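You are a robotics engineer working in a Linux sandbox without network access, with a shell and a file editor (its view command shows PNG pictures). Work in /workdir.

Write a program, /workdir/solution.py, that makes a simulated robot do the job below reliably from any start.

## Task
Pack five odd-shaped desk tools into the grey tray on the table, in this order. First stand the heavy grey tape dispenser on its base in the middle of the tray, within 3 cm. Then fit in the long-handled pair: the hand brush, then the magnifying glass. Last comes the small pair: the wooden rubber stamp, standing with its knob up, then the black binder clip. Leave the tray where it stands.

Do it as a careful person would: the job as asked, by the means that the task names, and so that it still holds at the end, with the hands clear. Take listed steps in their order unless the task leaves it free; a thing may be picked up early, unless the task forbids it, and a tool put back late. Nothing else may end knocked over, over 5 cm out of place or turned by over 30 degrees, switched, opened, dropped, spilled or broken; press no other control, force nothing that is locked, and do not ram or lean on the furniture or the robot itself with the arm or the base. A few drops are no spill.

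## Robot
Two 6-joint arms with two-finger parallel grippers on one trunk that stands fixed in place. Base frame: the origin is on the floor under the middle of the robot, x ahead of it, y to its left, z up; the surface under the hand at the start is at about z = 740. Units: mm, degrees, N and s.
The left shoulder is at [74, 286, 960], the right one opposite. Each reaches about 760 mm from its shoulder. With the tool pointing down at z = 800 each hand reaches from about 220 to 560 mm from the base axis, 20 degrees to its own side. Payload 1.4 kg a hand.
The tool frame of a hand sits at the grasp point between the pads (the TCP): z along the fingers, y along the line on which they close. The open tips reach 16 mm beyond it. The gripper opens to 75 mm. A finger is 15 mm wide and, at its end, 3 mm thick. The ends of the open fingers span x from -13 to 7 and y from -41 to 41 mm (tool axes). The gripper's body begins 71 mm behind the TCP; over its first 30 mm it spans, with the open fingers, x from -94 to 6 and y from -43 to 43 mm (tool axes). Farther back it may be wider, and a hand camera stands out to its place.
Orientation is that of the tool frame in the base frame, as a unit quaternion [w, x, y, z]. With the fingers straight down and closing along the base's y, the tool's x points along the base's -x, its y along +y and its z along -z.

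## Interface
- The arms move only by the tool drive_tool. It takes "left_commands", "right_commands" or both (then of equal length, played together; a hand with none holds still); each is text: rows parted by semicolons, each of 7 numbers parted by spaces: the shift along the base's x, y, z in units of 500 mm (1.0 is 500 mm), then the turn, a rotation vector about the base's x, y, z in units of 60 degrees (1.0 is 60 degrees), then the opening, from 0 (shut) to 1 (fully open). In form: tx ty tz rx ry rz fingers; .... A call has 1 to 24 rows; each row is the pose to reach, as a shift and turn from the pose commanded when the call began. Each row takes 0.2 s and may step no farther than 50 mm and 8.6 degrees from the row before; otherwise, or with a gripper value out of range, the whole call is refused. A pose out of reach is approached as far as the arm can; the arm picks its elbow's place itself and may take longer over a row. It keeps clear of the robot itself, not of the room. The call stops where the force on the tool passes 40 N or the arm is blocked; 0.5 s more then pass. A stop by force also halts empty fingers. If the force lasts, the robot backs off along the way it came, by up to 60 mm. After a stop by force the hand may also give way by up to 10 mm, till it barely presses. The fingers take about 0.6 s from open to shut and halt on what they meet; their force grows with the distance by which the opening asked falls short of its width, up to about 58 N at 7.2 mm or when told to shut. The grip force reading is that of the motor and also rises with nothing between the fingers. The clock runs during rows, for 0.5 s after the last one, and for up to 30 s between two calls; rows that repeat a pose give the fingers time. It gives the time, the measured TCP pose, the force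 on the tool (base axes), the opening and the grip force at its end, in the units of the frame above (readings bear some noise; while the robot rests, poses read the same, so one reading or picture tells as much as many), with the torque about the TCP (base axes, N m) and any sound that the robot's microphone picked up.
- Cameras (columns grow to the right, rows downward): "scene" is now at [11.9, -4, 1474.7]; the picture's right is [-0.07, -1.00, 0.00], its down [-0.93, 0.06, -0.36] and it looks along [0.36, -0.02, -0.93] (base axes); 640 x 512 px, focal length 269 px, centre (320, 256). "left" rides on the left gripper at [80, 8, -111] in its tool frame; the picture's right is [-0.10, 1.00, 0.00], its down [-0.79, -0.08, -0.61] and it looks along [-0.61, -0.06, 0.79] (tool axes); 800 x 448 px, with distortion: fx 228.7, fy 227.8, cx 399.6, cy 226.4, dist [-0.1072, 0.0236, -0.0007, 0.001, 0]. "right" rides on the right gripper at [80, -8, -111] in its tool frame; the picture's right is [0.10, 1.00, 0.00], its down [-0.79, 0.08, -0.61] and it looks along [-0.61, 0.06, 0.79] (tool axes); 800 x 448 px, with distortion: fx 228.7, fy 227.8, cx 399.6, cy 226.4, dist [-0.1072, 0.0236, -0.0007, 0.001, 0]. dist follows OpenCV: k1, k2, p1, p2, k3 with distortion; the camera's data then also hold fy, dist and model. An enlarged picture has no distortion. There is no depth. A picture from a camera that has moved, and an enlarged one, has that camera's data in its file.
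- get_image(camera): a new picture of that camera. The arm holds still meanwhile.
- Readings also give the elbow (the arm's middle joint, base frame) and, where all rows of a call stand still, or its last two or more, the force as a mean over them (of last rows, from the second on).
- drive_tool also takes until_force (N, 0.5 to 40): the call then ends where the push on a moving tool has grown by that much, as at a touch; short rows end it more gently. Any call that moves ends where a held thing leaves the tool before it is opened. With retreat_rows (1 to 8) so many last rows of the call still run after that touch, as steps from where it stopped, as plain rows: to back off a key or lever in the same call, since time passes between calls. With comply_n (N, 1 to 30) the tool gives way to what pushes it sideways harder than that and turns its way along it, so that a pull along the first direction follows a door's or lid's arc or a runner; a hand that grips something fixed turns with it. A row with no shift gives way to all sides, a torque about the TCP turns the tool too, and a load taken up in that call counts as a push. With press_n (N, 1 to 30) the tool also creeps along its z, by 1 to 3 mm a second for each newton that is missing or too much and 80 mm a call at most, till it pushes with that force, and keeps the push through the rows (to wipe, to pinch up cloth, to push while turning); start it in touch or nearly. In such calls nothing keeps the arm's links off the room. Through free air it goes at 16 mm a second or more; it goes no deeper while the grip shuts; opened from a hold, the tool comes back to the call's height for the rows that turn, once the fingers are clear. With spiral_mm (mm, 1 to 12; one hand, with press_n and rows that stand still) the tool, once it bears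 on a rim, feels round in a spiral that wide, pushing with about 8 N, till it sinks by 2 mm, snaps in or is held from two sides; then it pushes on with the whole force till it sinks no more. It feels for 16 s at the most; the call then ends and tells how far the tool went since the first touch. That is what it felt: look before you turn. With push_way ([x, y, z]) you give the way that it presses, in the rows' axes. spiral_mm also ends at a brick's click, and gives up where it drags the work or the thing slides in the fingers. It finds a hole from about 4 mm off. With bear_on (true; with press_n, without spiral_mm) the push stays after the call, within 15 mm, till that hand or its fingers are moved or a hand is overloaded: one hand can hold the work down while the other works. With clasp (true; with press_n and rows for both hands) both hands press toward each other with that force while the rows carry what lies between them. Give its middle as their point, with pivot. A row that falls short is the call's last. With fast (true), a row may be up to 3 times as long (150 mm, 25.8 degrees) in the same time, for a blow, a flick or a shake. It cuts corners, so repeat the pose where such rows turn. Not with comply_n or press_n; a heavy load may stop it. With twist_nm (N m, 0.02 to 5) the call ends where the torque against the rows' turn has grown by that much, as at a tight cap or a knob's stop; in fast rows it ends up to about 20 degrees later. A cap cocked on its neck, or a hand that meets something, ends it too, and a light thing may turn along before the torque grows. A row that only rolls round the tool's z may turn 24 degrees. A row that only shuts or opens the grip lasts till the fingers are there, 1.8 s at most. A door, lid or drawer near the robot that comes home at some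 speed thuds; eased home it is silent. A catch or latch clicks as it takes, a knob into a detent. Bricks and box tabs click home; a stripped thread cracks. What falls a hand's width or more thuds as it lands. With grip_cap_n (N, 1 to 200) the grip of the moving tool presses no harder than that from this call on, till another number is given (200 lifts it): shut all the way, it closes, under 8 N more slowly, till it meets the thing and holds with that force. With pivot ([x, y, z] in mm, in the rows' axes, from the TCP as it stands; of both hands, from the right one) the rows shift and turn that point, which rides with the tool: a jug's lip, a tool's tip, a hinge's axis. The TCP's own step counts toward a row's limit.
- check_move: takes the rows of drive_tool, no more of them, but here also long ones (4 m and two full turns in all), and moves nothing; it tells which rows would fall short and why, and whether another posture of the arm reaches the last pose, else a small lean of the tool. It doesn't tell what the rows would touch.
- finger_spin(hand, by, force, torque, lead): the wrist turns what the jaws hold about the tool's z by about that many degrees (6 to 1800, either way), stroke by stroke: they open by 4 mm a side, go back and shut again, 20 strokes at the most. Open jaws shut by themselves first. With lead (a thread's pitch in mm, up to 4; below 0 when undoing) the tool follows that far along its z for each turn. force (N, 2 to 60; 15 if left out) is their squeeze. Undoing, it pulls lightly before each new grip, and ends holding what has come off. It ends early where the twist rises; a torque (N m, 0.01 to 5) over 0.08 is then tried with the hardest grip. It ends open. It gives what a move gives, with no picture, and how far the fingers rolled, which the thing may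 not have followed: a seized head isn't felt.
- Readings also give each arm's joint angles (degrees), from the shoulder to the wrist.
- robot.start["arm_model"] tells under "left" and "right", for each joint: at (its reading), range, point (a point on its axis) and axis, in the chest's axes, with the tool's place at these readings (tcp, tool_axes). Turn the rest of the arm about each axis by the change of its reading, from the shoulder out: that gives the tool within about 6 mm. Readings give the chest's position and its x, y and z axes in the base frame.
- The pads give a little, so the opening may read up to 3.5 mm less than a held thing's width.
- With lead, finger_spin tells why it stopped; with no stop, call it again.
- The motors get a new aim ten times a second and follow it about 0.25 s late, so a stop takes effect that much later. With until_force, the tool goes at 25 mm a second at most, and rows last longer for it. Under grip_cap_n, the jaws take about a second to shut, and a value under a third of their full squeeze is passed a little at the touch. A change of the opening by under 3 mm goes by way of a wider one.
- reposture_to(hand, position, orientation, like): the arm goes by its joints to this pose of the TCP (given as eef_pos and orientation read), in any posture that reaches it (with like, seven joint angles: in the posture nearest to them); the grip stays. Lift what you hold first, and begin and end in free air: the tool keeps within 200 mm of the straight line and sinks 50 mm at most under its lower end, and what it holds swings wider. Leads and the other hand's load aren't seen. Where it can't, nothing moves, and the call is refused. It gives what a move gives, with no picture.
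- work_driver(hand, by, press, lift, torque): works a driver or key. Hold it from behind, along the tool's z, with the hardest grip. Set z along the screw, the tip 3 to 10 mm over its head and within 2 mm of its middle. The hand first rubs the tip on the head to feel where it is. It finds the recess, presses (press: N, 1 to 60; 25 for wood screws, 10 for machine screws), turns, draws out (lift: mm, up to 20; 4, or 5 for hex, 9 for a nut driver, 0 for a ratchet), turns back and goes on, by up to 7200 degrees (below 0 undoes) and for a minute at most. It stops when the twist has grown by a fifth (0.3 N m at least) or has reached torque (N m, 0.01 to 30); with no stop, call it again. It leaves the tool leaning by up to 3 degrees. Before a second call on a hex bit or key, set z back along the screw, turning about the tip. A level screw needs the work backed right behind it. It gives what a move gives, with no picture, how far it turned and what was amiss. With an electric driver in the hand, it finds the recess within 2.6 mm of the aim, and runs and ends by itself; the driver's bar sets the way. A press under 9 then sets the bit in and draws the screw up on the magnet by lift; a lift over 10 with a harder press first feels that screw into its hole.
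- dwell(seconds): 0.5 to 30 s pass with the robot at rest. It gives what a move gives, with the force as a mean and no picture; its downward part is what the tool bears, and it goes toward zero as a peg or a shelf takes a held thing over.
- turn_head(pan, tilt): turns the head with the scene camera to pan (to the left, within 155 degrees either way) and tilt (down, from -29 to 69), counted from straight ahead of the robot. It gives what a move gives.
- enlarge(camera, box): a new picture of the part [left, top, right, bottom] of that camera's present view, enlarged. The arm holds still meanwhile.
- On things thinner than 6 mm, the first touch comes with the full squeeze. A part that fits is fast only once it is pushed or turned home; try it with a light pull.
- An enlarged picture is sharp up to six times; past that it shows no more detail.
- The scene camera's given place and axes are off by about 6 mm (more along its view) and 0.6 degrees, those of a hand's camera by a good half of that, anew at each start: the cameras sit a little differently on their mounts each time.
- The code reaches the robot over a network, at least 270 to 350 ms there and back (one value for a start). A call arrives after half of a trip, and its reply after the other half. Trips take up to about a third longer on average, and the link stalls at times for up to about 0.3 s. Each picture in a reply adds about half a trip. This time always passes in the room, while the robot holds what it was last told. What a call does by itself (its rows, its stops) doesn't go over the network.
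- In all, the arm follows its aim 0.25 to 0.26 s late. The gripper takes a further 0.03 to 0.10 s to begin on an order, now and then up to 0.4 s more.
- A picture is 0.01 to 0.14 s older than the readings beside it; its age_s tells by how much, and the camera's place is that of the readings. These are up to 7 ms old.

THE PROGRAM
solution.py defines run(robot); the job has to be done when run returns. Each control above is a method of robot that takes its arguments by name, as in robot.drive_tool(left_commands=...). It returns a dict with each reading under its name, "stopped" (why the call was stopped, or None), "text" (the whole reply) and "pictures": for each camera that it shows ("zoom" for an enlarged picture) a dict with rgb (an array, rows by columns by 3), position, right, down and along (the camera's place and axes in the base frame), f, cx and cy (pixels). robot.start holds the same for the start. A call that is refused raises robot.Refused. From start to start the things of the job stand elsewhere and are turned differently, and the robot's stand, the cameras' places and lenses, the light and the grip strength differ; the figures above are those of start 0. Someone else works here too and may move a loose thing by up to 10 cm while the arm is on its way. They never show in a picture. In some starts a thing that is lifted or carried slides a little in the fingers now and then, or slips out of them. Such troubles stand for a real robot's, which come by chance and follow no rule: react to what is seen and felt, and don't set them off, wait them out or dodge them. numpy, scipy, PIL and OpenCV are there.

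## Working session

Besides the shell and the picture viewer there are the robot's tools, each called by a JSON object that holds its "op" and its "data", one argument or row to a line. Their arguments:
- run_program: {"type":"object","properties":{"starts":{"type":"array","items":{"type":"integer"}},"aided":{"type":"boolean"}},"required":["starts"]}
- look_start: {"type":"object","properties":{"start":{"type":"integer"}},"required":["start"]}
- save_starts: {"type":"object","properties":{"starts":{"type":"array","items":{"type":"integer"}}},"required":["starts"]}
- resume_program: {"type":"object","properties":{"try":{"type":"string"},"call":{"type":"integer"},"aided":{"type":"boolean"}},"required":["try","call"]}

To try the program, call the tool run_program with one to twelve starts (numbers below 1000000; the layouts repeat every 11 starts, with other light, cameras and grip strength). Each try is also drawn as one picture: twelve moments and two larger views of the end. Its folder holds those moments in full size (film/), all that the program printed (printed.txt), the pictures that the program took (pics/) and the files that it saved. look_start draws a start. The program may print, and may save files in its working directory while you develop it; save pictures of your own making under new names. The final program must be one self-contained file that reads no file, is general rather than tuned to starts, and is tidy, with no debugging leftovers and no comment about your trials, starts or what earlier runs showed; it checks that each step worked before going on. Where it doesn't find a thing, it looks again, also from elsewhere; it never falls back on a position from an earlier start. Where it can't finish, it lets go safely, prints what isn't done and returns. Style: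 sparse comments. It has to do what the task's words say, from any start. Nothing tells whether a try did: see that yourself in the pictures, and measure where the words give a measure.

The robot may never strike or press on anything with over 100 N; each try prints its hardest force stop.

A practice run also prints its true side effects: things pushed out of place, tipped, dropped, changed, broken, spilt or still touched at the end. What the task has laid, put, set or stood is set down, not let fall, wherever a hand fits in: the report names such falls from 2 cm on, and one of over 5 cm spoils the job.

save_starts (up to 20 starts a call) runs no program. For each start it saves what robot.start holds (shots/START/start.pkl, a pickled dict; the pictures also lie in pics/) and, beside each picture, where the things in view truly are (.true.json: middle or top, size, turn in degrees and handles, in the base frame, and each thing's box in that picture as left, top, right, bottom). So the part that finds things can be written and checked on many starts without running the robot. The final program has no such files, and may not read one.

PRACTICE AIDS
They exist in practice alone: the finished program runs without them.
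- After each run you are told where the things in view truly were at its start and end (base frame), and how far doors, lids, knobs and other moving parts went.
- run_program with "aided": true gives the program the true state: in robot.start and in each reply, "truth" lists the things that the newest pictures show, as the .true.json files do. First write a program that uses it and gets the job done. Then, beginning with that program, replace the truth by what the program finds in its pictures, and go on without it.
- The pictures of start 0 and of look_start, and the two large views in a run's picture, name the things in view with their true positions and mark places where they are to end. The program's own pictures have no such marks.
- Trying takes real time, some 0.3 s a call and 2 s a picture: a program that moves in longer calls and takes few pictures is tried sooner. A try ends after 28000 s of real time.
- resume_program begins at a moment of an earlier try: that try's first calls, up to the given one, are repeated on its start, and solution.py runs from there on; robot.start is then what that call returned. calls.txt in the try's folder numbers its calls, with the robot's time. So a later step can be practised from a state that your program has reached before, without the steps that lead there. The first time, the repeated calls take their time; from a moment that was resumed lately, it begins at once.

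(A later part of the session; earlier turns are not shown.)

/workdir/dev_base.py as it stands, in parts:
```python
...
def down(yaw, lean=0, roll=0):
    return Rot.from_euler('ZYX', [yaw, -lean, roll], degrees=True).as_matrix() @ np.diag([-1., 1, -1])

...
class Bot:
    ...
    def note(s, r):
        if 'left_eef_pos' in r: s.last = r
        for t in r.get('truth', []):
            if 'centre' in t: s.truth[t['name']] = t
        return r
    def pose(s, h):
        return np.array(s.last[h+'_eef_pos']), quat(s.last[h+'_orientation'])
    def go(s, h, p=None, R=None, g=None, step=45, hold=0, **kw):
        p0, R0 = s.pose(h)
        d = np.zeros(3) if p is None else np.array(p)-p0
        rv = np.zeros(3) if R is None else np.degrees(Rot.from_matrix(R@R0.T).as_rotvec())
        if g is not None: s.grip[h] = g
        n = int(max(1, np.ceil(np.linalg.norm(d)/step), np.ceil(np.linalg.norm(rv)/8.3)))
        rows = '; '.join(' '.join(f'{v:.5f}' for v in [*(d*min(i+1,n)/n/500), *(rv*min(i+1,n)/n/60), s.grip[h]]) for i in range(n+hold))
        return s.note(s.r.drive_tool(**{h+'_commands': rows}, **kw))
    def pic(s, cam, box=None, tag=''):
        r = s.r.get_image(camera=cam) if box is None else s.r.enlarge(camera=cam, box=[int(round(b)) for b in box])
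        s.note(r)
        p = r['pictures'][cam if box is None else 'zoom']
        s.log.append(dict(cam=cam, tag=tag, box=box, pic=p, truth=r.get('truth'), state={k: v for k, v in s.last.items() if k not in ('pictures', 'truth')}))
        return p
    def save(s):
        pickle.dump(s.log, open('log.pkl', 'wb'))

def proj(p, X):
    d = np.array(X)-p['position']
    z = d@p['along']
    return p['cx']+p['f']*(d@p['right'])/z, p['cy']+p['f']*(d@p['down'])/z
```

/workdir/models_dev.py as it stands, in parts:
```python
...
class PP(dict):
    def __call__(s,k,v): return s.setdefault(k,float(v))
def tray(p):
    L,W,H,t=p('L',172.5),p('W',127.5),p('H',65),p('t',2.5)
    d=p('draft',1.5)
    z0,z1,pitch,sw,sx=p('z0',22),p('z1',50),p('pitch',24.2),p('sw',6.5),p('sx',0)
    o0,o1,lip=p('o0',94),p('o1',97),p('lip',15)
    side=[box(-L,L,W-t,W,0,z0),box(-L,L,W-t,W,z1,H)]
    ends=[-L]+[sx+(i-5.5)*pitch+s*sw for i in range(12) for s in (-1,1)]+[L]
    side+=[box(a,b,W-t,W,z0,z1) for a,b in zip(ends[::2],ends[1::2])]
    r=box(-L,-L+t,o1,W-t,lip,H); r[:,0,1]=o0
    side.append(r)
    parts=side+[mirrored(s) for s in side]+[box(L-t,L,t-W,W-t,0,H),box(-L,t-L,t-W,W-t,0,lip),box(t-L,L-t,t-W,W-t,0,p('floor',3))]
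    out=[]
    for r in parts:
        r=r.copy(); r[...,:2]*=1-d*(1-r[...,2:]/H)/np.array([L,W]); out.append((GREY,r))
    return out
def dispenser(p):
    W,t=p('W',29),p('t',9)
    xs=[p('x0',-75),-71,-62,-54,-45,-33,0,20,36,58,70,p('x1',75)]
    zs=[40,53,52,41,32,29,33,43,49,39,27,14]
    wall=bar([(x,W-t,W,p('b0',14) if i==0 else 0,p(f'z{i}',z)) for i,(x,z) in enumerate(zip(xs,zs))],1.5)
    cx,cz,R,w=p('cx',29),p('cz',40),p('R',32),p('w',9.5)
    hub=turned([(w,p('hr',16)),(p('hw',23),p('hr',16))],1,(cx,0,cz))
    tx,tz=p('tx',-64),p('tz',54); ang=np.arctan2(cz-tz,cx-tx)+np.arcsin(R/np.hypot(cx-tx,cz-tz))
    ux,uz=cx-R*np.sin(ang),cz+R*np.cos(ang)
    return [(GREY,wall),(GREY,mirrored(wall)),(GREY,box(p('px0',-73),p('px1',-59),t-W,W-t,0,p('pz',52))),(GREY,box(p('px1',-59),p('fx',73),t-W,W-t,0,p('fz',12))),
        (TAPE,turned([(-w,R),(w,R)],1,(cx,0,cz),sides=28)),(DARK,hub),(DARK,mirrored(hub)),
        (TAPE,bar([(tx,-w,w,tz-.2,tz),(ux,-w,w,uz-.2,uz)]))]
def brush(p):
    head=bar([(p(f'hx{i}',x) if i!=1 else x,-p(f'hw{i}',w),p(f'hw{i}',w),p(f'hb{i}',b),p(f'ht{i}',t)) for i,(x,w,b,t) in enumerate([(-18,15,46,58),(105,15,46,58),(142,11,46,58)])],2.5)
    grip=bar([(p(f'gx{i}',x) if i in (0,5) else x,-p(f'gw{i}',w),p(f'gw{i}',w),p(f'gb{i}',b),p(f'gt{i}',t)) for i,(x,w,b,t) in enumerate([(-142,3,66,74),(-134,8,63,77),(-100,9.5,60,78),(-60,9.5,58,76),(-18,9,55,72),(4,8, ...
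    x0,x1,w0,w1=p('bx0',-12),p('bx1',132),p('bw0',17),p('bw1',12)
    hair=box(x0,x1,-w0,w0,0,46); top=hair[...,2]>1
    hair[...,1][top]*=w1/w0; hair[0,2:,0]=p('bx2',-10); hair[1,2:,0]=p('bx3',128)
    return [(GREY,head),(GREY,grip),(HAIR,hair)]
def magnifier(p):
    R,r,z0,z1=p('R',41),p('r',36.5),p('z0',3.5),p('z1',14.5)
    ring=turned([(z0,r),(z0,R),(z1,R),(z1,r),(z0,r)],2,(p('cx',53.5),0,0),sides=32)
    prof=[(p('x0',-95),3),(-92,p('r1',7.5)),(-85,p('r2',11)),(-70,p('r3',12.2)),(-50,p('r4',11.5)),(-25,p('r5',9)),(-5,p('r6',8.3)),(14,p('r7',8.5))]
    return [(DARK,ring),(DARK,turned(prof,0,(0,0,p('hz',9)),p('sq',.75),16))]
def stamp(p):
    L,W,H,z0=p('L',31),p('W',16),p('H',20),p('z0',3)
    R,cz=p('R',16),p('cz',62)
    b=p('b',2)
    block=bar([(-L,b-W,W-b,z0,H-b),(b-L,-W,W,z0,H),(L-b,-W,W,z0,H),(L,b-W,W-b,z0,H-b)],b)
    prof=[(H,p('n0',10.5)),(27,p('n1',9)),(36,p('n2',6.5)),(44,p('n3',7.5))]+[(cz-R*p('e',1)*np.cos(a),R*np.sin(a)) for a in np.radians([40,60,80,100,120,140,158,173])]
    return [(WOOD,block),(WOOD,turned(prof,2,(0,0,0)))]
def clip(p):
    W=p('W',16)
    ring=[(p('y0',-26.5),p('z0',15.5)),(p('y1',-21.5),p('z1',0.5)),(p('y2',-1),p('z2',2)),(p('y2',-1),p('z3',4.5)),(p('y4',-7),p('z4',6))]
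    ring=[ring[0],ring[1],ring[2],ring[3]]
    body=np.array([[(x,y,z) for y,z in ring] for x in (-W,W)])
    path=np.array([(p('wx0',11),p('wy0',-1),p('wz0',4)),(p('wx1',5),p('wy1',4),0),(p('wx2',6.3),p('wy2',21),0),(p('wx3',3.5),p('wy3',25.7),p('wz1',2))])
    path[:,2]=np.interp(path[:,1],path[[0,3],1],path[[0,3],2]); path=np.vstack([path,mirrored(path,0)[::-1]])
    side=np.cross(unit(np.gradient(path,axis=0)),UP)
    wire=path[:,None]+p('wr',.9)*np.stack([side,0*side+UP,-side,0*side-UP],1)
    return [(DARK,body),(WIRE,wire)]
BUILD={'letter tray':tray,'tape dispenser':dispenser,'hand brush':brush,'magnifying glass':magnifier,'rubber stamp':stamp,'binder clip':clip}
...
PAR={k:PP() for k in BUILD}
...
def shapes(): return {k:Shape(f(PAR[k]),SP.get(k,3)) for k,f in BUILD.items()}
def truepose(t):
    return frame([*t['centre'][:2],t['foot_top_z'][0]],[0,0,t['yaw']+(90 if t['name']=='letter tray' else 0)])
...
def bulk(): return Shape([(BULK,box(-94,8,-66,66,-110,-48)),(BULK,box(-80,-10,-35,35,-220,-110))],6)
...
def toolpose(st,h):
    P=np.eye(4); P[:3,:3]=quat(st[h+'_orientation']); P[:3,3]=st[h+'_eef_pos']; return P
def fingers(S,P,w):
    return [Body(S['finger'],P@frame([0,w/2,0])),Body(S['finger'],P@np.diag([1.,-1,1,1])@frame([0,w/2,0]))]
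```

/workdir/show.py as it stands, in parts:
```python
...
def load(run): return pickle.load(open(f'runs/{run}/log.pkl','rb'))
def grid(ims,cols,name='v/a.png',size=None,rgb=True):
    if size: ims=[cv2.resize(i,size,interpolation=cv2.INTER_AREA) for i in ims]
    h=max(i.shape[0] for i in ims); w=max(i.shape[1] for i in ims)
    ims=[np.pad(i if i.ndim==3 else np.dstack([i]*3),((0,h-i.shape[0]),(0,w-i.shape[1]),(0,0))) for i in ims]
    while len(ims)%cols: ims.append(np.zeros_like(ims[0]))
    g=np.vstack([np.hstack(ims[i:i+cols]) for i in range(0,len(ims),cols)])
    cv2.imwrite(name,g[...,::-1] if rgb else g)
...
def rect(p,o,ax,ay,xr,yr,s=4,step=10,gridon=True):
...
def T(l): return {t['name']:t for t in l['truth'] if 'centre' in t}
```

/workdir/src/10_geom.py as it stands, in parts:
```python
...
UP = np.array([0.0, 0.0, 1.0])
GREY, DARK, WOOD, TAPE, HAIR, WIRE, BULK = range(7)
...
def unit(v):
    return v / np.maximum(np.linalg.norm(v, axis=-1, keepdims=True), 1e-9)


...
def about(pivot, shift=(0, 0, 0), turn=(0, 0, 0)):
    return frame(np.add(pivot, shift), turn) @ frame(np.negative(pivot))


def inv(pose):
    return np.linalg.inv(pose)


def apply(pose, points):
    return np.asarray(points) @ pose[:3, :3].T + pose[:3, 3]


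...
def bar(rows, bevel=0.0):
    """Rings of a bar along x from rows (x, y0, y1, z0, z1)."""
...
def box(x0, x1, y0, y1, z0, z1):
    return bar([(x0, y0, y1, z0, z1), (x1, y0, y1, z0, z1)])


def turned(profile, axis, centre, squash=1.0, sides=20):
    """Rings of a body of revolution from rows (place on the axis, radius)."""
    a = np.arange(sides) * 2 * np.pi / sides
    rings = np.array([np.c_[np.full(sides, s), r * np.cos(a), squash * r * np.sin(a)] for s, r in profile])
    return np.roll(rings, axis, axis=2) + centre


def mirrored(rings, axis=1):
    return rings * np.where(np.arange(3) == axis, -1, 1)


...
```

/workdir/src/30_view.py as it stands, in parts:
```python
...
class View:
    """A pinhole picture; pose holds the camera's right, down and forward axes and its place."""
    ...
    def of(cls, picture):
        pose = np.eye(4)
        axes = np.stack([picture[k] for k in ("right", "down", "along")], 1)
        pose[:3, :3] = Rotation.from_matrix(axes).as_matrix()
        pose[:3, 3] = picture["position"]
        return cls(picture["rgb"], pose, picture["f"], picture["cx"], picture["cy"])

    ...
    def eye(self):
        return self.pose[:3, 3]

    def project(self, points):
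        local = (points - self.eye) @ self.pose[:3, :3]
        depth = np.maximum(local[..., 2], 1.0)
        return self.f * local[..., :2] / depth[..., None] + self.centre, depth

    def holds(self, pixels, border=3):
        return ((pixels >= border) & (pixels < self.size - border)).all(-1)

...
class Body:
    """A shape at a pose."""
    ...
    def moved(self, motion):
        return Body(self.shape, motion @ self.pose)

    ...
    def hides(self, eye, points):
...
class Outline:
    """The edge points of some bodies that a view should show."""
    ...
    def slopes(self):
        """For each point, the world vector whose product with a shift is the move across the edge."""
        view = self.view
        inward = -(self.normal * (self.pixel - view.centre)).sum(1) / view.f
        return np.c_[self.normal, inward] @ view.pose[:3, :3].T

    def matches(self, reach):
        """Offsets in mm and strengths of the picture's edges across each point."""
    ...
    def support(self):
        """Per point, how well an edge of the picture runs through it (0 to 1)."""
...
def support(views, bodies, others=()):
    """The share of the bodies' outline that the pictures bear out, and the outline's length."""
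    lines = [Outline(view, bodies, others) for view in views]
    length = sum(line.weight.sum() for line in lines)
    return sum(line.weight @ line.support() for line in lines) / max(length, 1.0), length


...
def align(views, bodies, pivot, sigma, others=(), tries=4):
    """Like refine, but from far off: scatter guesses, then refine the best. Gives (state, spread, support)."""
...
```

View /workdir/v/a.png

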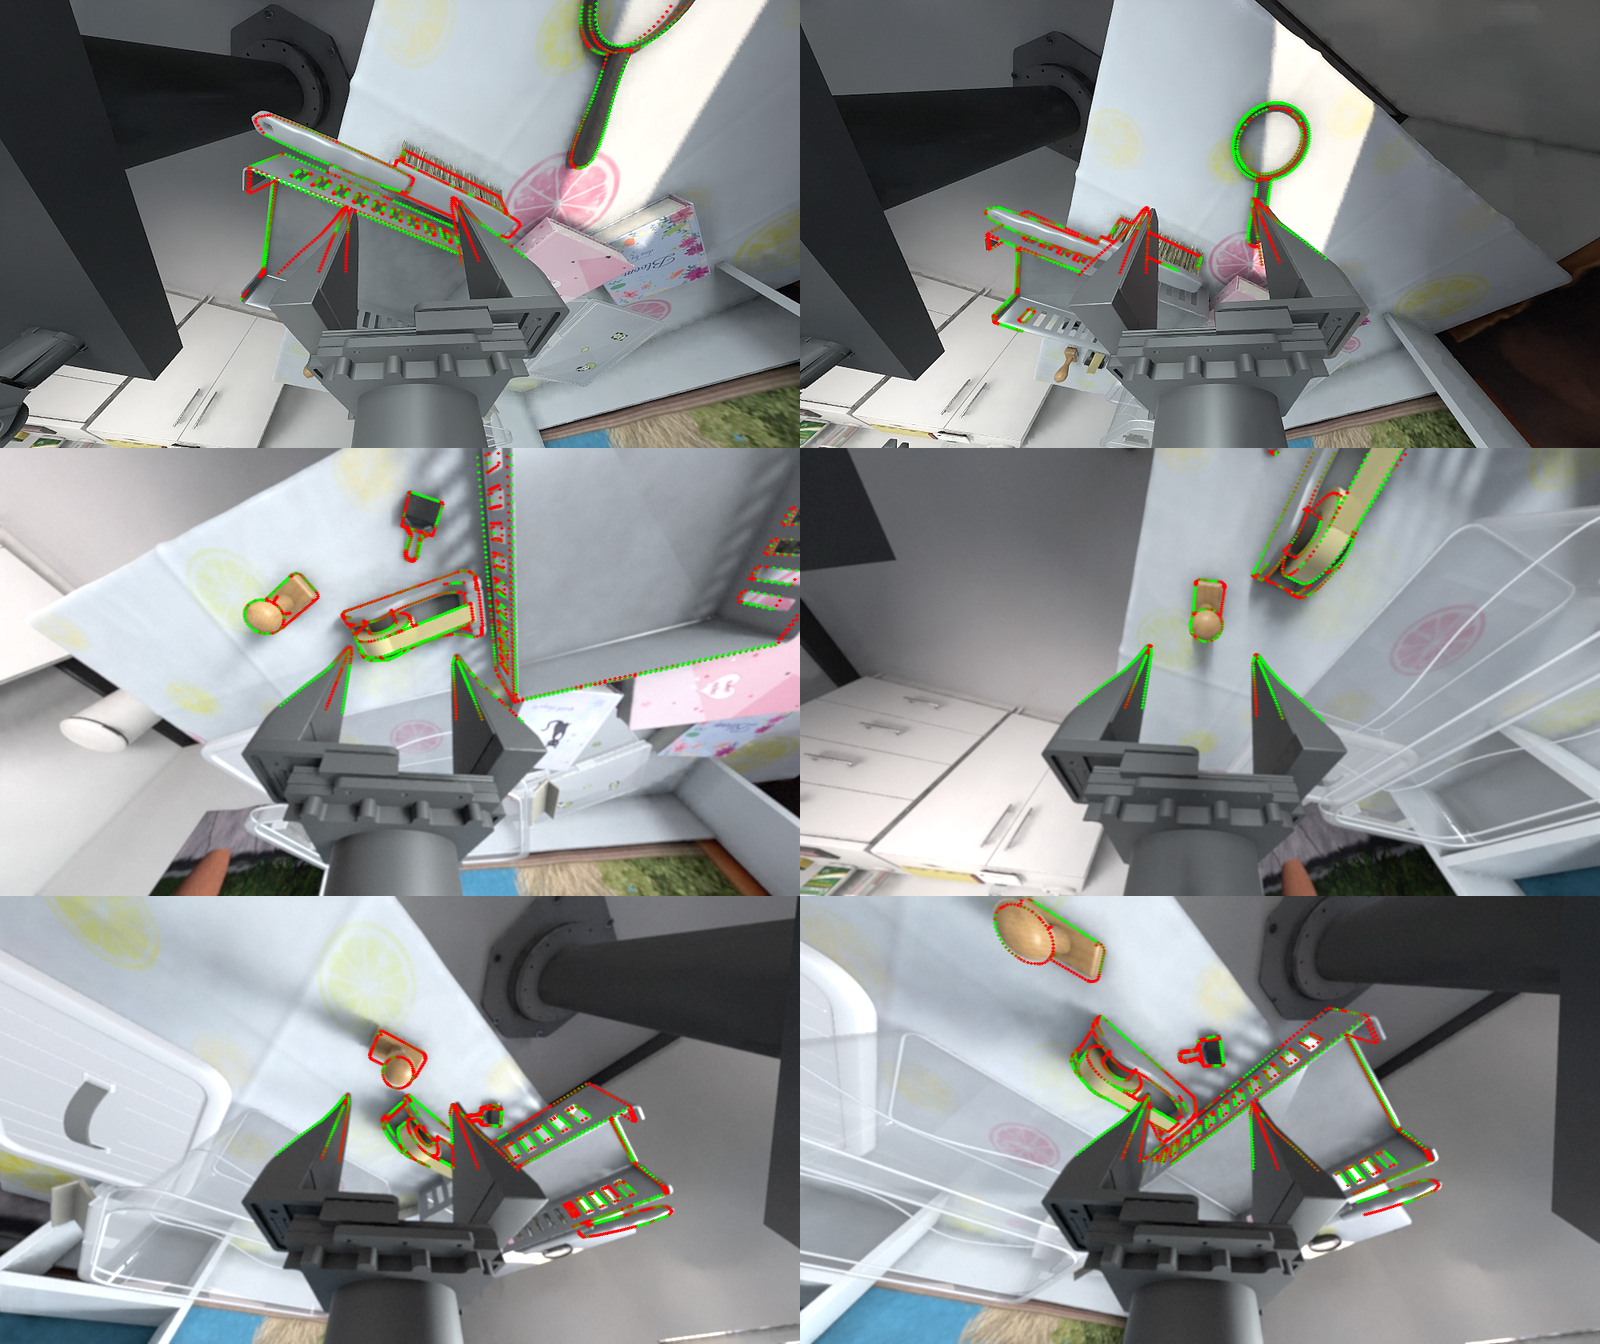

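```bash
cd /workdir; cat > ba.py <<'E'
from models_dev import *
from show import *
import time,sys,pickle
cv2.setNumThreads(1)
BK=bulk()
def groups():
    G=[]
    for n in range(22,33):
        L=load(f'004_start{n}'); tr={}
        for l in L:
            for k,t in T(l).items(): tr.setdefault(k,t)
        mk=lambda tr:{k:truepose(t) for k,t in tr.items() if k in BUILD}
        G.append(dict(id=(n,'scene'),pics=[l['pic'] for l in L[3:9]],poses=mk(tr),pivot=L[3]['pic']['position'],sigma=np.array([5,5,6,.5,.5,.5]),tool=None))
        for i in range(9,len(L),2):
            l=L[i]; h=l['cam']; P=toolpose(l['state'],h); tr.update(T(l))
            G.append(dict(id=(n,i),pics=[l['pic'],L[i+1]['pic']],poses=mk(tr),pivot=P[:3,3],sigma=np.array([5,5,5,3,3,2]),tool=P,hand=h,state=l['state']))
    return G
def setup(g,S):
    B=[Body(S[k],P) for k,P in g['poses'].items()]
    O=[] if g['tool'] is None else fingers(S,g['tool'],75)+[Body(BK,g['tool'])]
    return [View.of(p) for p in g['pics']],B,O
if __name__=='__main__':
  G=groups(); ST=pickle.load(open('st.pkl','rb')) if os.path.exists('st.pkl') else {}
  for width in map(float,sys.argv[1:]):
    S=shapes(); t0=time.time()
    if width==0:
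        for g in G:
            V,B,O=setup(g,S)
            st,cov,q=align(V[:1] if g['tool'] is not None else V,B,g['pivot'],g['sigma'],O,tries=3)
            ST[g['id']]=st
        print('aligned',time.time()-t0); continue
    keys=[(k,a) for k in BUILD if k!='finger' for a in PAR[k]]; n=len(keys)
    dV={k:[] for k in BUILD}; idx={k:[i for i,q in enumerate(keys) if q[0]==k] for k in BUILD}
    for k,a in keys:
        q=PP(PAR[k]); q[a]+=.01
        d=(np.vstack([r.reshape(-1,3) for _,r in BUILD[k](q)])-S[k].corners)/.01
        ia,ib,fr=S[k].source; dV[k].append(d[ia]*(1-fr[:,None])+d[ib]*fr[:,None])
    dV={k:np.array(v) for k,v in dV.items()}
    data=[]; sup={k:[0,0] for k in BUILD}
    for g in G:
        V,B,O=setup(g,S); st=ST[g['id']]; M=about(g['pivot'],st[:3],st[3:]); B=[b.moved(M) for b in B]; names=list(g['poses'])
        Js,Ws,terms=[],[],[]
        for v in V:
            o=Outline(v,B,O)
            if len(o.point)<6: continue
            sl=o.slopes(); J=np.zeros((len(sl),6+n),np.float32); J[:,:3]=sl; J[:,3:6]=np.radians(np.cross(o.point-g['pivot']-st[:3],sl))
            q=o.support()
            for b,k in enumerate(names):
                m=o.body==b
                J[np.ix_(m,np.array(idx[k])+6)]=np.einsum('pnk,nk->np',dV[k][:,o.index[m]],sl[m]@B[b].pose[:3,:3])
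                sup[k][0]+=o.weight[m]@q[m]; sup[k][1]+=o.weight[m].sum()
            off,s=o.matches(2.5*width+1)
            order=np.argsort(-s,axis=1)[:,:6]
            terms.append((J,o.weight*np.minimum(o.scale,1.5),np.take_along_axis(off,order,1),np.take_along_axis(s,order,1)))
        data.append([np.concatenate(x) for x in zip(*terms)])
    x=np.zeros(n); cs=np.zeros((len(G),6))
    for spread in np.geomspace(width,width/1.6,5):
        H=np.eye(n)*3; b=np.zeros(n); back=[]
        for gi,(g,(J,w,off,s)) in enumerate(zip(G,data)):
            sh=s**2*np.exp(-.5*((off-(J@np.r_[cs[gi],x])[:,None])/spread)**2); sh*=(w/(sh.sum(1)+.08))[:,None]/(12*max(spread,.8)**2)
            A=((J.T*sh.sum(1).astype(np.float32))@J).astype(float); r=J.T@(sh*off).sum(1)
            A[:6,:6]+=np.diag(1/g['sigma']**2); r[:6]-=ST[g['id']]/g['sigma']**2
            C=np.linalg.inv(A[:6,:6]); H+=A[6:,6:]-A[6:,:6]@C@A[:6,6:]; b+=r[6:]-A[6:,:6]@C@r[:6]; back.append((C,A[:6,6:],r[:6]))
        x=np.linalg.solve(H,b)
        cs=np.array([C@(r-A@x) for C,A,r in back])
    for (k,a),d in zip(keys,x): PAR[k][a]+=float(np.clip(d,-3,3))
    for g,c in zip(G,cs): ST[g['id']]=ST[g['id']]+c
    print(width,{k:round(a/b,3) for k,(a,b) in sup.items() if b},np.abs(x).max().round(2),round(time.time()-t0),flush=True)
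  json.dump(PAR,open('par.json','w')); pickle.dump(ST,open('st.pkl','wb'))
  for k in PAR: print(k,{a:round(v,1) for a,v in PAR[k].items()})
E
time python3 ba.py 0 3.5 3 3 2.5 2.5 0 2.5 2 2 1.5 1.5 1.2
```

```text
aligned 67.24282598495483
3.5 {'letter tray': np.float64(0.358), 'tape dispenser': np.float64(0.355), 'hand brush': np.float64(0.288), 'magnifying glass': np.float64(0.494), 'rubber stamp': np.float64(0.293), 'binder clip': np.float64(0.197)} 4.54 12
3.0 {'letter tray': np.float64(0.283), 'tape dispenser': np.float64(0.451), 'hand brush': np.float64(0.333), 'magnifying glass': np.float64(0.531), 'rubber stamp': np.float64(0.47), 'binder clip': np.float64(0.317)} 12.73 13
3.0 {'letter tray': np.float64(0.301), 'tape dispenser': np.float64(0.463), 'hand brush': np.float64(0.387), 'magnifying glass': np.float64(0.542), 'rubber stamp': np.float64(0.478), 'binder clip': np.float64(0.343)} 8.98 13
2.5 {'letter tray': np.float64(0.307), 'tape dispenser': np.float64(0.462), 'hand brush': np.float64(0.403), 'magnifying glass': np.float64(0.537), 'rubber stamp': np.float64(0.476), 'binder clip': np.float64(0.341)} 8.02 13
2.5 {'letter tray': np.float64(0.342), 'tape dispenser': np.float64(0.466), 'hand brush': np.float64(0.41), 'magnifying glass': np.float64(0.545), 'rubber stamp': np.float64(0.478), 'binder clip': np.float64(0.338)} 7.14 13
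aligned 73.44613599777222
2.5 {'letter tray': np.float64(0.39), 'tape dispenser': np.float64(0.463), 'hand brush': np.float64(0.387), 'magnifying glass': np.float64(0.54), 'rubber stamp': np.float64(0.469), 'binder clip': np.float64(0.324)} 5.14 13
2.0 {'letter tray': np.float64(0.387), 'tape dispenser': np.float64(0.466), 'hand brush': np.float64(0.407), 'magnifying glass': np.float64(0.54), 'rubber stamp': np.float64(0.479), 'binder clip': np.float64(0.331)} 2.97 13
2.0 {'letter tray': np.float64(0.4), 'tape dispenser': np.float64(0.467), 'hand brush': np.float64(0.409), 'magnifying glass': np.float64(0.549), 'rubber stamp': np.float64(0.483), 'binder clip': np.float64(0.338)} 2.64 13
1.5 {'letter tray': np.float64(0.396), 'tape dispenser': np.float64(0.467), 'hand brush': np.float64(0.41), 'magnifying glass': np.float64(0.55), 'rubber stamp': np.float64(0.484), 'binder clip': np.float64(0.334)} 1.28 13
1.5 {'letter tray': np.float64(0.408), 'tape dispenser': np.float64(0.47), 'hand brush': np.float64(0.413), 'magnifying glass': np.float64(0.555), 'rubber stamp': np.float64(0.486), 'binder clip': np.float64(0.365)} 0.76 12
1.2 {'letter tray': np.float64(0.409), 'tape dispenser': np.float64(0.472), 'hand brush': np.float64(0.413), 'magnifying glass': np.float64(0.556), 'rubber stamp': np.float64(0.487), 'binder clip': np.float64(0.321)} 1.1 13
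letter tray {'L': 170.0, 'W': 125.8, 'H': 63.7, 't': 0.0, 'draft': 2.4, 'z0': 0.8, 'z1': 63.6, 'pitch': 24.2, 'sw': 5.9, 'sx': 5.6, 'o0': 99.8, 'o1': 97.2, 'lip': 10.3, 'floor': 0.8}
tape dispenser {'W': 28.5, 't': 11.1, 'x0': -73.6, 'x1': 73.9, 'b0': 8.3, 'z0': 44.1, 'z1': 55.1, 'z2': 54.8, 'z3': 42.1, 'z4': 31.4, 'z5': 29.5, 'z6': 35.5, 'z7': 43.1, 'z8': 49.0, 'z9': 38.6, 'z10': 28.4, 'z11': 15.5, 'cx': 27.0, 'cz': 38.1, 'R': 33.3, 'w': 9.8, 'hr': 16.3, 'hw': 23.2, 'tx': -66.2, 'tz': 55.4, 'px0': -74.7, 'px1': -59.1, 'pz': 52.5, 'fx': 76.9, 'fz': 9.9}
hand brush {'hx0': -21.1, 'hw0': 15.7, 'hb0': 49.7, 'ht0': 60.5, 'hw1': 16.5, 'hb1': 54.2, 'ht1': 57.6, 'hx2': 138.8, 'hw2': 12.9, 'hb2': 47.8, 'ht2': 57.3, 'gx0': -141.1, 'gw0': 3.5, 'gb0': 64.2, 'gt0': 68.4, 'gw1': 9.9, 'gb1': 60.0, 'gt1': 72.7, 'gw2': 10.1, 'gb2': 53.8, 'gt2': 72.8, 'gw3': 10.8, 'gb3': 51.9, 'gt3': 68.8, 'gw4': 10.8, 'gb4': 50.4, 'gt4': 65.6, 'gx5': 6.1, 'gw5': 16.1, 'gb5': 54.1, 'gt5': 62.4, 'bx0': -11.6, 'bx1': 131.7, 'bw0': 24.6, 'bw1': 9.9, 'bx2': -9.0, 'bx3': 131.1}
magnifying glass {'R': 40.8, 'r': 39.1, 'z0': -1.3, 'z1': 11.2, 'cx': 52.4, 'x0': -94.9, 'r1': 8.0, 'r2': 11.6, 'r3': 12.2, 'r4': 11.7, 'r5': 8.9, 'r6': 7.7, 'r7': 8.6, 'hz': 5.4, 'sq': 0.9}
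rubber stamp {'L': 30.4, 'W': 14.5, 'H': 15.2, 'z0': 2.4, 'R': 15.8, 'cz': 59.3, 'b': 1.0, 'n0': 9.1, 'n1': 8.0, 'n2': 7.3, 'n3': 8.7, 'e': 1.2}
binder clip {'W': 16.2, 'y0': -23.9, 'z0': 13.7, 'y1': -22.9, 'z1': -5.1, 'y2': -8.5, 'z2': 13.0, 'z3': 13.0, 'y4': -7.0, 'z4': 6.0, 'wx0': 8.4, 'wy0': -3.6, 'wz0': 5.3, 'wx1': 5.0, 'wy1': -3.8, 'wx2': 6.4, 'wy2': 20.5, 'wx3': 9.2, 'wy3': 25.6, 'wz1': 1.6, 'wr': -0.0}
finger {'z0': 16.0, 'a0': -3.0, 'b0': 4.0, 't0': 2.5, 'c0': 3.0, 'a1': -11.0, 'b1': 5.0, 't1': 5.0, 'c1': 4.0, 'a2': -19.0, 'b2': 5.5, 't2': 9.0, 'c2': 4.5, 'a3': -30.0, 'b3': 6.0, 't3': 16.0, 'c3': 5.0, 'a4': -45.0, 'b4': 6.0, 't4': 24.0, 'c4': 5.0}
real	4m44.251s
user	8m17.557s
sys	0m5.249s
```

```bash
cd /workdir
cat > t3.py <<'E'
from ba import *
G=groups(); ST=pickle.load(open('st.pkl','rb'))
def rr(gid,k,name,o,ax,ay,xr,yr,s,step=10):
    g=[g for g in G if g['id']==gid][0]; st=ST[gid]; P=about(g['pivot'],st[:3],st[3:])@g['poses'][name]
    return rect(g['pics'][k],apply(P,o),P[:3,:3]@ax,P[:3,:3]@ay,xr,yr,s,step)
def best(name,pt,nrm,k,n=3):
    out=[]
    for g in G:
        if g['tool'] is None: continue
        v=View.of(g['pics'][k]); P=g['poses'][name]; X=apply(P,pt); px,d=v.project(X)
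        F=Body(BK,g['tool'])
        if v.holds(px,60).all() and not F.hides(v.eye,X).any(): out.append((np.mean(unit(v.eye-X)@(P[:3,:3]@nrm)/d),g['id']))
    return [i for _,i in sorted(out)[::-1][:n]]
if __name__=='__main__':
  ims=[]
  for gid in best('letter tray',[[-150,-127,30],[100,-127,30]],[0,-1,0],0,2): ims.append(rr(gid,0,'letter tray',[0,-127,0],[1,0,0],[0,0,1],(-190,190),(-10,80),4))
  for gid in best('hand brush',[[-130,0,60],[100,0,30]],[0,1,0],0,2): ims.append(rr(gid,0,'hand brush',[0,12,0],[1,0,0],[0,0,1],(-190,190),(-20,90),4))
  grid(ims,1)
E
python3 t3.py
```

```text
(no output)
```

View /workdir/v/a.png

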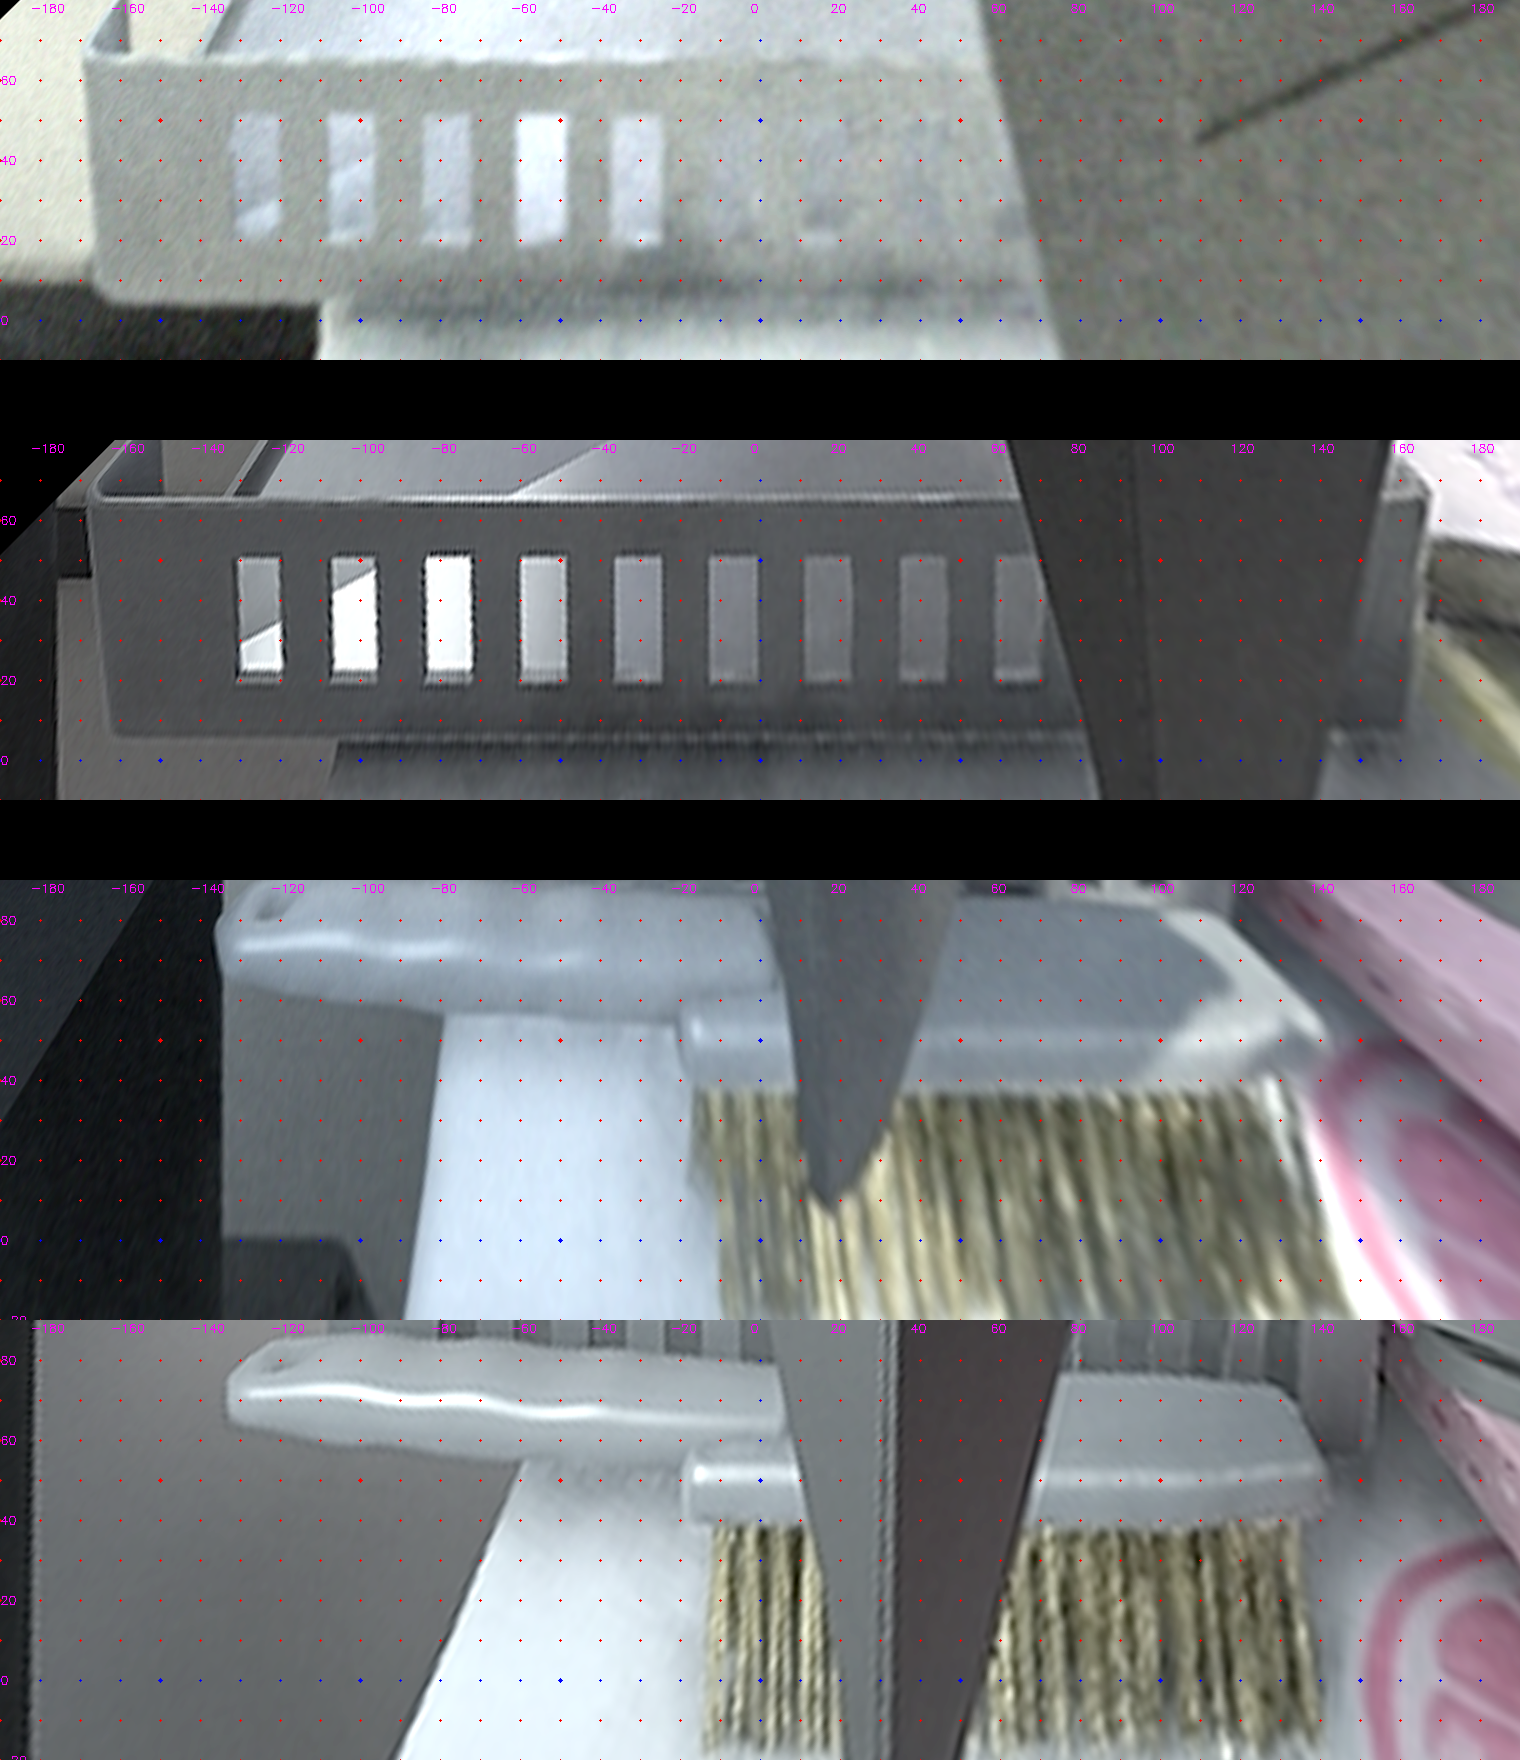

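```bash
cd /workdir; cat > t4.py <<'E'
from t3 import *
ims=[]
for sg in (1,-1):
  for gid in best('binder clip',[[0,0,5]],[sg,0,0],1,2): ims.append(rr(gid,1,'binder clip',[16*sg,0,0],[0,1,0],[0,0,1],(-35,35),(-10,30),7,5))
for gid in best('binder clip',[[0,0,5]],[0,0,1],1,2): ims.append(rr(gid,1,'binder clip',[0,0,3],[0,1,0],[-1,0,0],(-35,35),(-20,20),7,5))
grid(ims,3)
E
python3 t4.py
```

```text
(no output)
```

View /workdir/v/a.png

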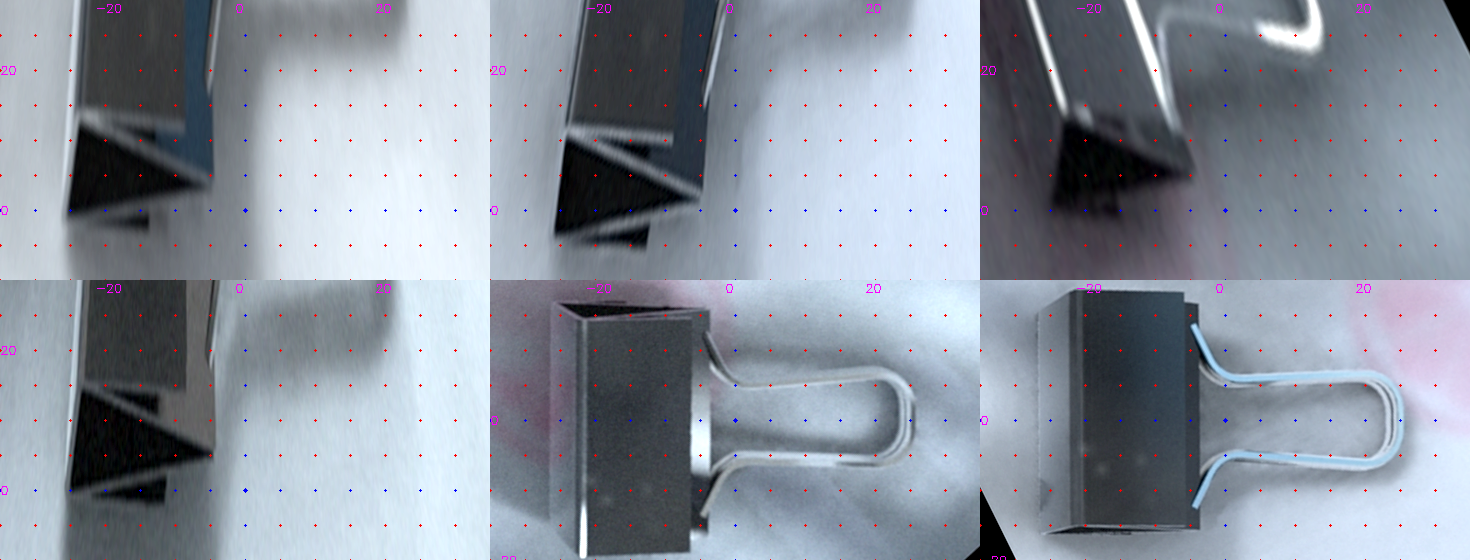

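```bash
cd /workdir; python3 - <<'E'
import re,json
s=open('models_dev.py').read()
a=s.index('def tray(p)'); b=s.index('def dispenser')
s=s[:a]+'''def tray(p):
    L,W,H,t=p('L',170.5),p('W',126),p('H',63.5),2.2
    d=np.array([p('dx',4),p('dy',3)])
    z0,z1,pitch,sw,sx=p('z0',18),p('z1',50.5),p('pitch',24),p('sw',6),p('sx',-126)
    o0,o1,lip=p('o0',96),p('o1',96),p('lip',12)
    side=[box(-L,L,W-t,W,0,z0),box(-L,L,W-t,W,z1,H)]
    ends=[-L]+[sx+i*pitch+s*sw for i in range(12) for s in (-1,1)]+[L]
    side+=[box(a,b,W-t,W,z0,z1) for a,b in zip(ends[::2],ends[1::2])]
    r=box(-L,-L+t,o1,W-t,lip,H); r[:,0,1]=o0
    side.append(r)
    parts=side+[mirrored(s) for s in side]+[box(L-t,L,t-W,W-t,0,H),box(-L,t-L,t-W,W-t,0,lip),box(t-L,L-t,t-W,W-t,0,3)]
    out=[]
    for r in parts:
        r=r.copy(); r[...,:2]*=1-d*(1-r[...,2:]/H)/np.array([L,W]); out.append((GREY,r))
    return out
'''+s[b:]
a=s.index('def brush(p)'); b=s.index('def stamp')
s=s[:a]+'''def brush(p):
    hb,ht,w=p('hb',45),p('ht',58),p('hw',16)
    head=bar([(p('hx0',-20),-w,w,hb,ht),(105,-w,w,hb,ht),(p('hx2',140),-p('hw2',12.5),p('hw2',12.5),hb,ht)],2.5)
    grip=bar([(p(f'gx{i}',x) if i in (0,5) else x,-p(f'gw{i}',w),p(f'gw{i}',w),b,p(f'gt{i}',t)) for i,(x,w,b,t) in enumerate([(-141,3.5,65,71),(-132,9.5,p('gb1',61),74),(-100,10,p('gb2',56),74),(-60,10.5,p('gb3',53),70),(-18,10.5,52,67),(6,10,52,65)])],3.5)
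    x0,x1,w0,w1=p('bx0',-12),p('bx1',133),p('bw0',24),p('bw1',11)
    hair=box(x0,x1,-w0,w0,0,hb); top=hair[...,2]>1
    hair[...,1][top]*=w1/w0
    return [(GREY,head),(GREY,grip),(HAIR,hair)]
def magnifier(p):
    R,z0,z1=p('R',41),p('z0',3),p('z1',13); r=R-4
    cx=p('cx',53)
    ring=turned([(z0,r),(z0,R),(z1,R),(z1,r),(z0,r)],2,(cx,0,0),sides=32)
    lens=turned([(z0+1,r+1),(z1-2,r+1)],2,(cx,0,0),sides=16)
    prof=[(p('x0',-95),3),(-92,p('r1',8)),(-85,p('r2',11.5)),(-70,p('r3',12.2)),(-50,p('r4',11.7)),(-25,p('r5',9)),(-5,p('r6',8)),(14,p('r7',8.5))]
    return [(DARK,ring),(BULK,lens),(DARK,turned(prof,0,(0,0,p('hz',8.5)),.75,16))]
'''+s[b:]
a=s.index('def clip(p)'); b=s.index('BUILD={')
s=s[:a]+'''def clip(p):
    W=p('W',16)
    ring=[(p('y0',-23.5),p('z0',15.5)),(p('y1',-25),1),(-10,0),(p('y2',-4.5),5.5),(p('y4',-8.5),p('z4',14))]
    body=np.array([[(x,y,z) for y,z in ring] for x in (-W,W)])
    path=np.array([(12.5,-4.5,6),(5.3,0.5,0),(6.3,21,0),(3.5,25,3)])
    path[:,2]=np.interp(path[:,1],path[[0,3],1],path[[0,3],2]); path=np.vstack([path,mirrored(path,0)[::-1]])
    side=np.cross(unit(np.gradient(path,axis=0)),UP)
    wire=path[:,None]+1.0*np.stack([side,0*side+UP,-side,0*side-UP],1)
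    return [(DARK,body),(WIRE,wire)]
'''+s[b:]
s=s.replace("b=p('b',2)","b=2").replace("p('z0',3)\n    R,cz","2.5\n    R,cz")
open('models_dev.py','w').write(s)
P=json.load(open('par.json'))
for k in ('letter tray','hand brush','magnifying glass','binder clip'): P[k]={}
for a in ('b','z0'): P['rubber stamp'].pop(a)
json.dump(P,open('par.json','w'))
s=open('ba.py').read()
s=s.replace("{k:round(a/b,3) for","{k[:5]:round(float(a/b),3) for")
open('ba.py','w').write(s)
E
export OMP_NUM_THREADS=1 OPENBLAS_NUM_THREADS=1; time python3 ba.py 0 1.5 1.3 1.2 1.0 1.0 1.0 | cut -c1-700
```

```text
aligned 72.46003150939941
1.5 {'lette': 0.396, 'tape ': 0.47, 'hand ': 0.378, 'magni': 0.565, 'rubbe': 0.462, 'binde': 0.368} 4.45 13
1.3 {'lette': 0.409, 'tape ': 0.478, 'hand ': 0.413, 'magni': 0.613, 'rubbe': 0.494, 'binde': 0.387} 3.26 12
1.2 {'lette': 0.41, 'tape ': 0.479, 'hand ': 0.429, 'magni': 0.616, 'rubbe': 0.495, 'binde': 0.387} 2.38 12
1.0 {'lette': 0.411, 'tape ': 0.481, 'hand ': 0.431, 'magni': 0.617, 'rubbe': 0.495, 'binde': 0.386} 1.26 12
1.0 {'lette': 0.413, 'tape ': 0.481, 'hand ': 0.43, 'magni': 0.617, 'rubbe': 0.495, 'binde': 0.385} 0.74 12
1.0 {'lette': 0.412, 'tape ': 0.481, 'hand ': 0.429, 'magni': 0.617, 'rubbe': 0.496, 'binde': 0.385} 0.62 12
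letter tray {'L': 172.0, 'W': 127.2, 'H': 63.7, 'dx': 4.2, 'dy': 4.1, 'z0': 15.5, 'z1': 49.9, 'pitch': 24.3, 'sw': 6.3, 'sx': -128.1, 'o0': 101.1, 'o1': 97.2, 'lip': 8.1}
tape dispenser {'W': 28.3, 't': 11.0, 'x0': -73.3, 'x1': 73.8, 'b0': 0.6, 'z0': 48.1, 'z1': 55.5, 'z2': 55.5, 'z3': 43.4, 'z4': 32.4, 'z5': 30.4, 'z6': 36.1, 'z7': 44.6, 'z8': 49.8, 'z9': 38.9, 'z10': 28.8, 'z11': 16.5, 'cx': 27.0, 'cz': 38.6, 'R': 33.2, 'w': 9.8, 'hr': 16.4, 'hw': 23.1, 'tx': -65.9, 'tz': 56.1, 'px0': -74.5, 'px1': -58.4, 'pz': 52.9, 'fx': 76.7, 'fz': 10.2}
hand brush {'hb': 52.0, 'ht': 60.5, 'hw': 16.2, 'hx0': -20.6, 'hx2': 138.2, 'hw2': 12.5, 'gb1': 59.5, 'gb2': 54.4, 'gb3': 51.4, 'gx0': -140.5, 'gw0': 4.8, 'gt0': 69.1, 'gw1': 9.8, 'gt1': 73.8, 'gw2': 10.0, 'gt2': 73.7, 'gw3': 10.5, 'gt3': 70.3, 'gw4': 10.7, 'gt4': 66.3, 'gx5': 5.9, 'gw5': 9.1, 'gt5': 65.8, 'bx0': -11.1, 'bx1': 131.5, 'bw0': 25.3, 'bw1': 10.2}
magnifying glass {'R': 41.5, 'z0': 2.9, 'z1': 12.0, 'cx': 52.5, 'x0': -94.7, 'r1': 8.0, 'r2': 11.6, 'r3': 12.3, 'r4': 11.8, 'r5': 9.0, 'r6': 7.7, 'r7': 8.8, 'hz': 8.6}
rubber stamp {'L': 30.5, 'W': 14.7, 'H': 16.7, 'R': 15.7, 'cz': 60.1, 'n0': 9.1, 'n1': 8.0, 'n2': 7.5, 'n3': 8.9, 'e': 1.2}
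binder clip {'W': 15.8, 'y0': -23.5, 'z0': 15.3, 'y1': -25.4, 'y2': -4.3, 'y4': -8.3, 'z4': 14.2}
finger {'z0': 16.0, 'a0': -3.0, 'b0': 4.0, 't0': 2.5, 'c0': 3.0, 'a1': -11.0, 'b1': 5.0, 't1': 5.0, 'c1': 4.0, 'a2': -19.0, 'b2': 5.5, 't2': 9.0, 'c2': 4.5, 'a3': -30.0, 'b3': 6.0, 't3': 16.0, 'c3': 5.0, 'a4': -45.0, 'b4': 6.0, 't4': 24.0, 'c4': 5.0}
real	2m27.827s
user	2m23.562s
sys	0m3.618s
```

```bash
cd /workdir; cat dev_base.py > solution.py; cat >> solution.py <<'E'
def run(robot):
    b = Bot(robot)
    b.go('left', [200, 520, 960], down(0)); b.go('right', [200, -520, 960], down(0))
    b.note(robot.turn_head(pan=0, tilt=55))
    p = b.pic('scene', tag='full')
    b.go('left', [400, 250, 960], down(0))
    P = np.array([480, 60, 1080.])
    ray = P+[-40, 25, 0]-p['position']; ray /= np.linalg.norm(ray)
    z = np.array([.5, -.8, 0]); z -= ray*(z@ray); z /= np.linalg.norm(z)
    for name, x in (('side', np.cross(ray, z)), ('front', ray), ('side2', -np.cross(ray, z))):
        R = np.stack([x, np.cross(z, x), z], 1)
        q = Rot.from_matrix(R).as_quat()
        try:
            r = b.note(robot.reposture_to(hand='left', position=list(P), orientation=[q[3], *q[:3]]))
        except robot.Refused as e:
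            print(name, e); continue
        for g in (1, .3):
            r = b.go('left', g=g, hold=4)
            print(name, r['left_joint angles'], r['left_gripper_width'])
            u, v = proj(p, P-z*50)
            b.pic('scene', [u-80, v-64, u+80, v+64], name)
    b.save()
E
```

```text
(no output)
```

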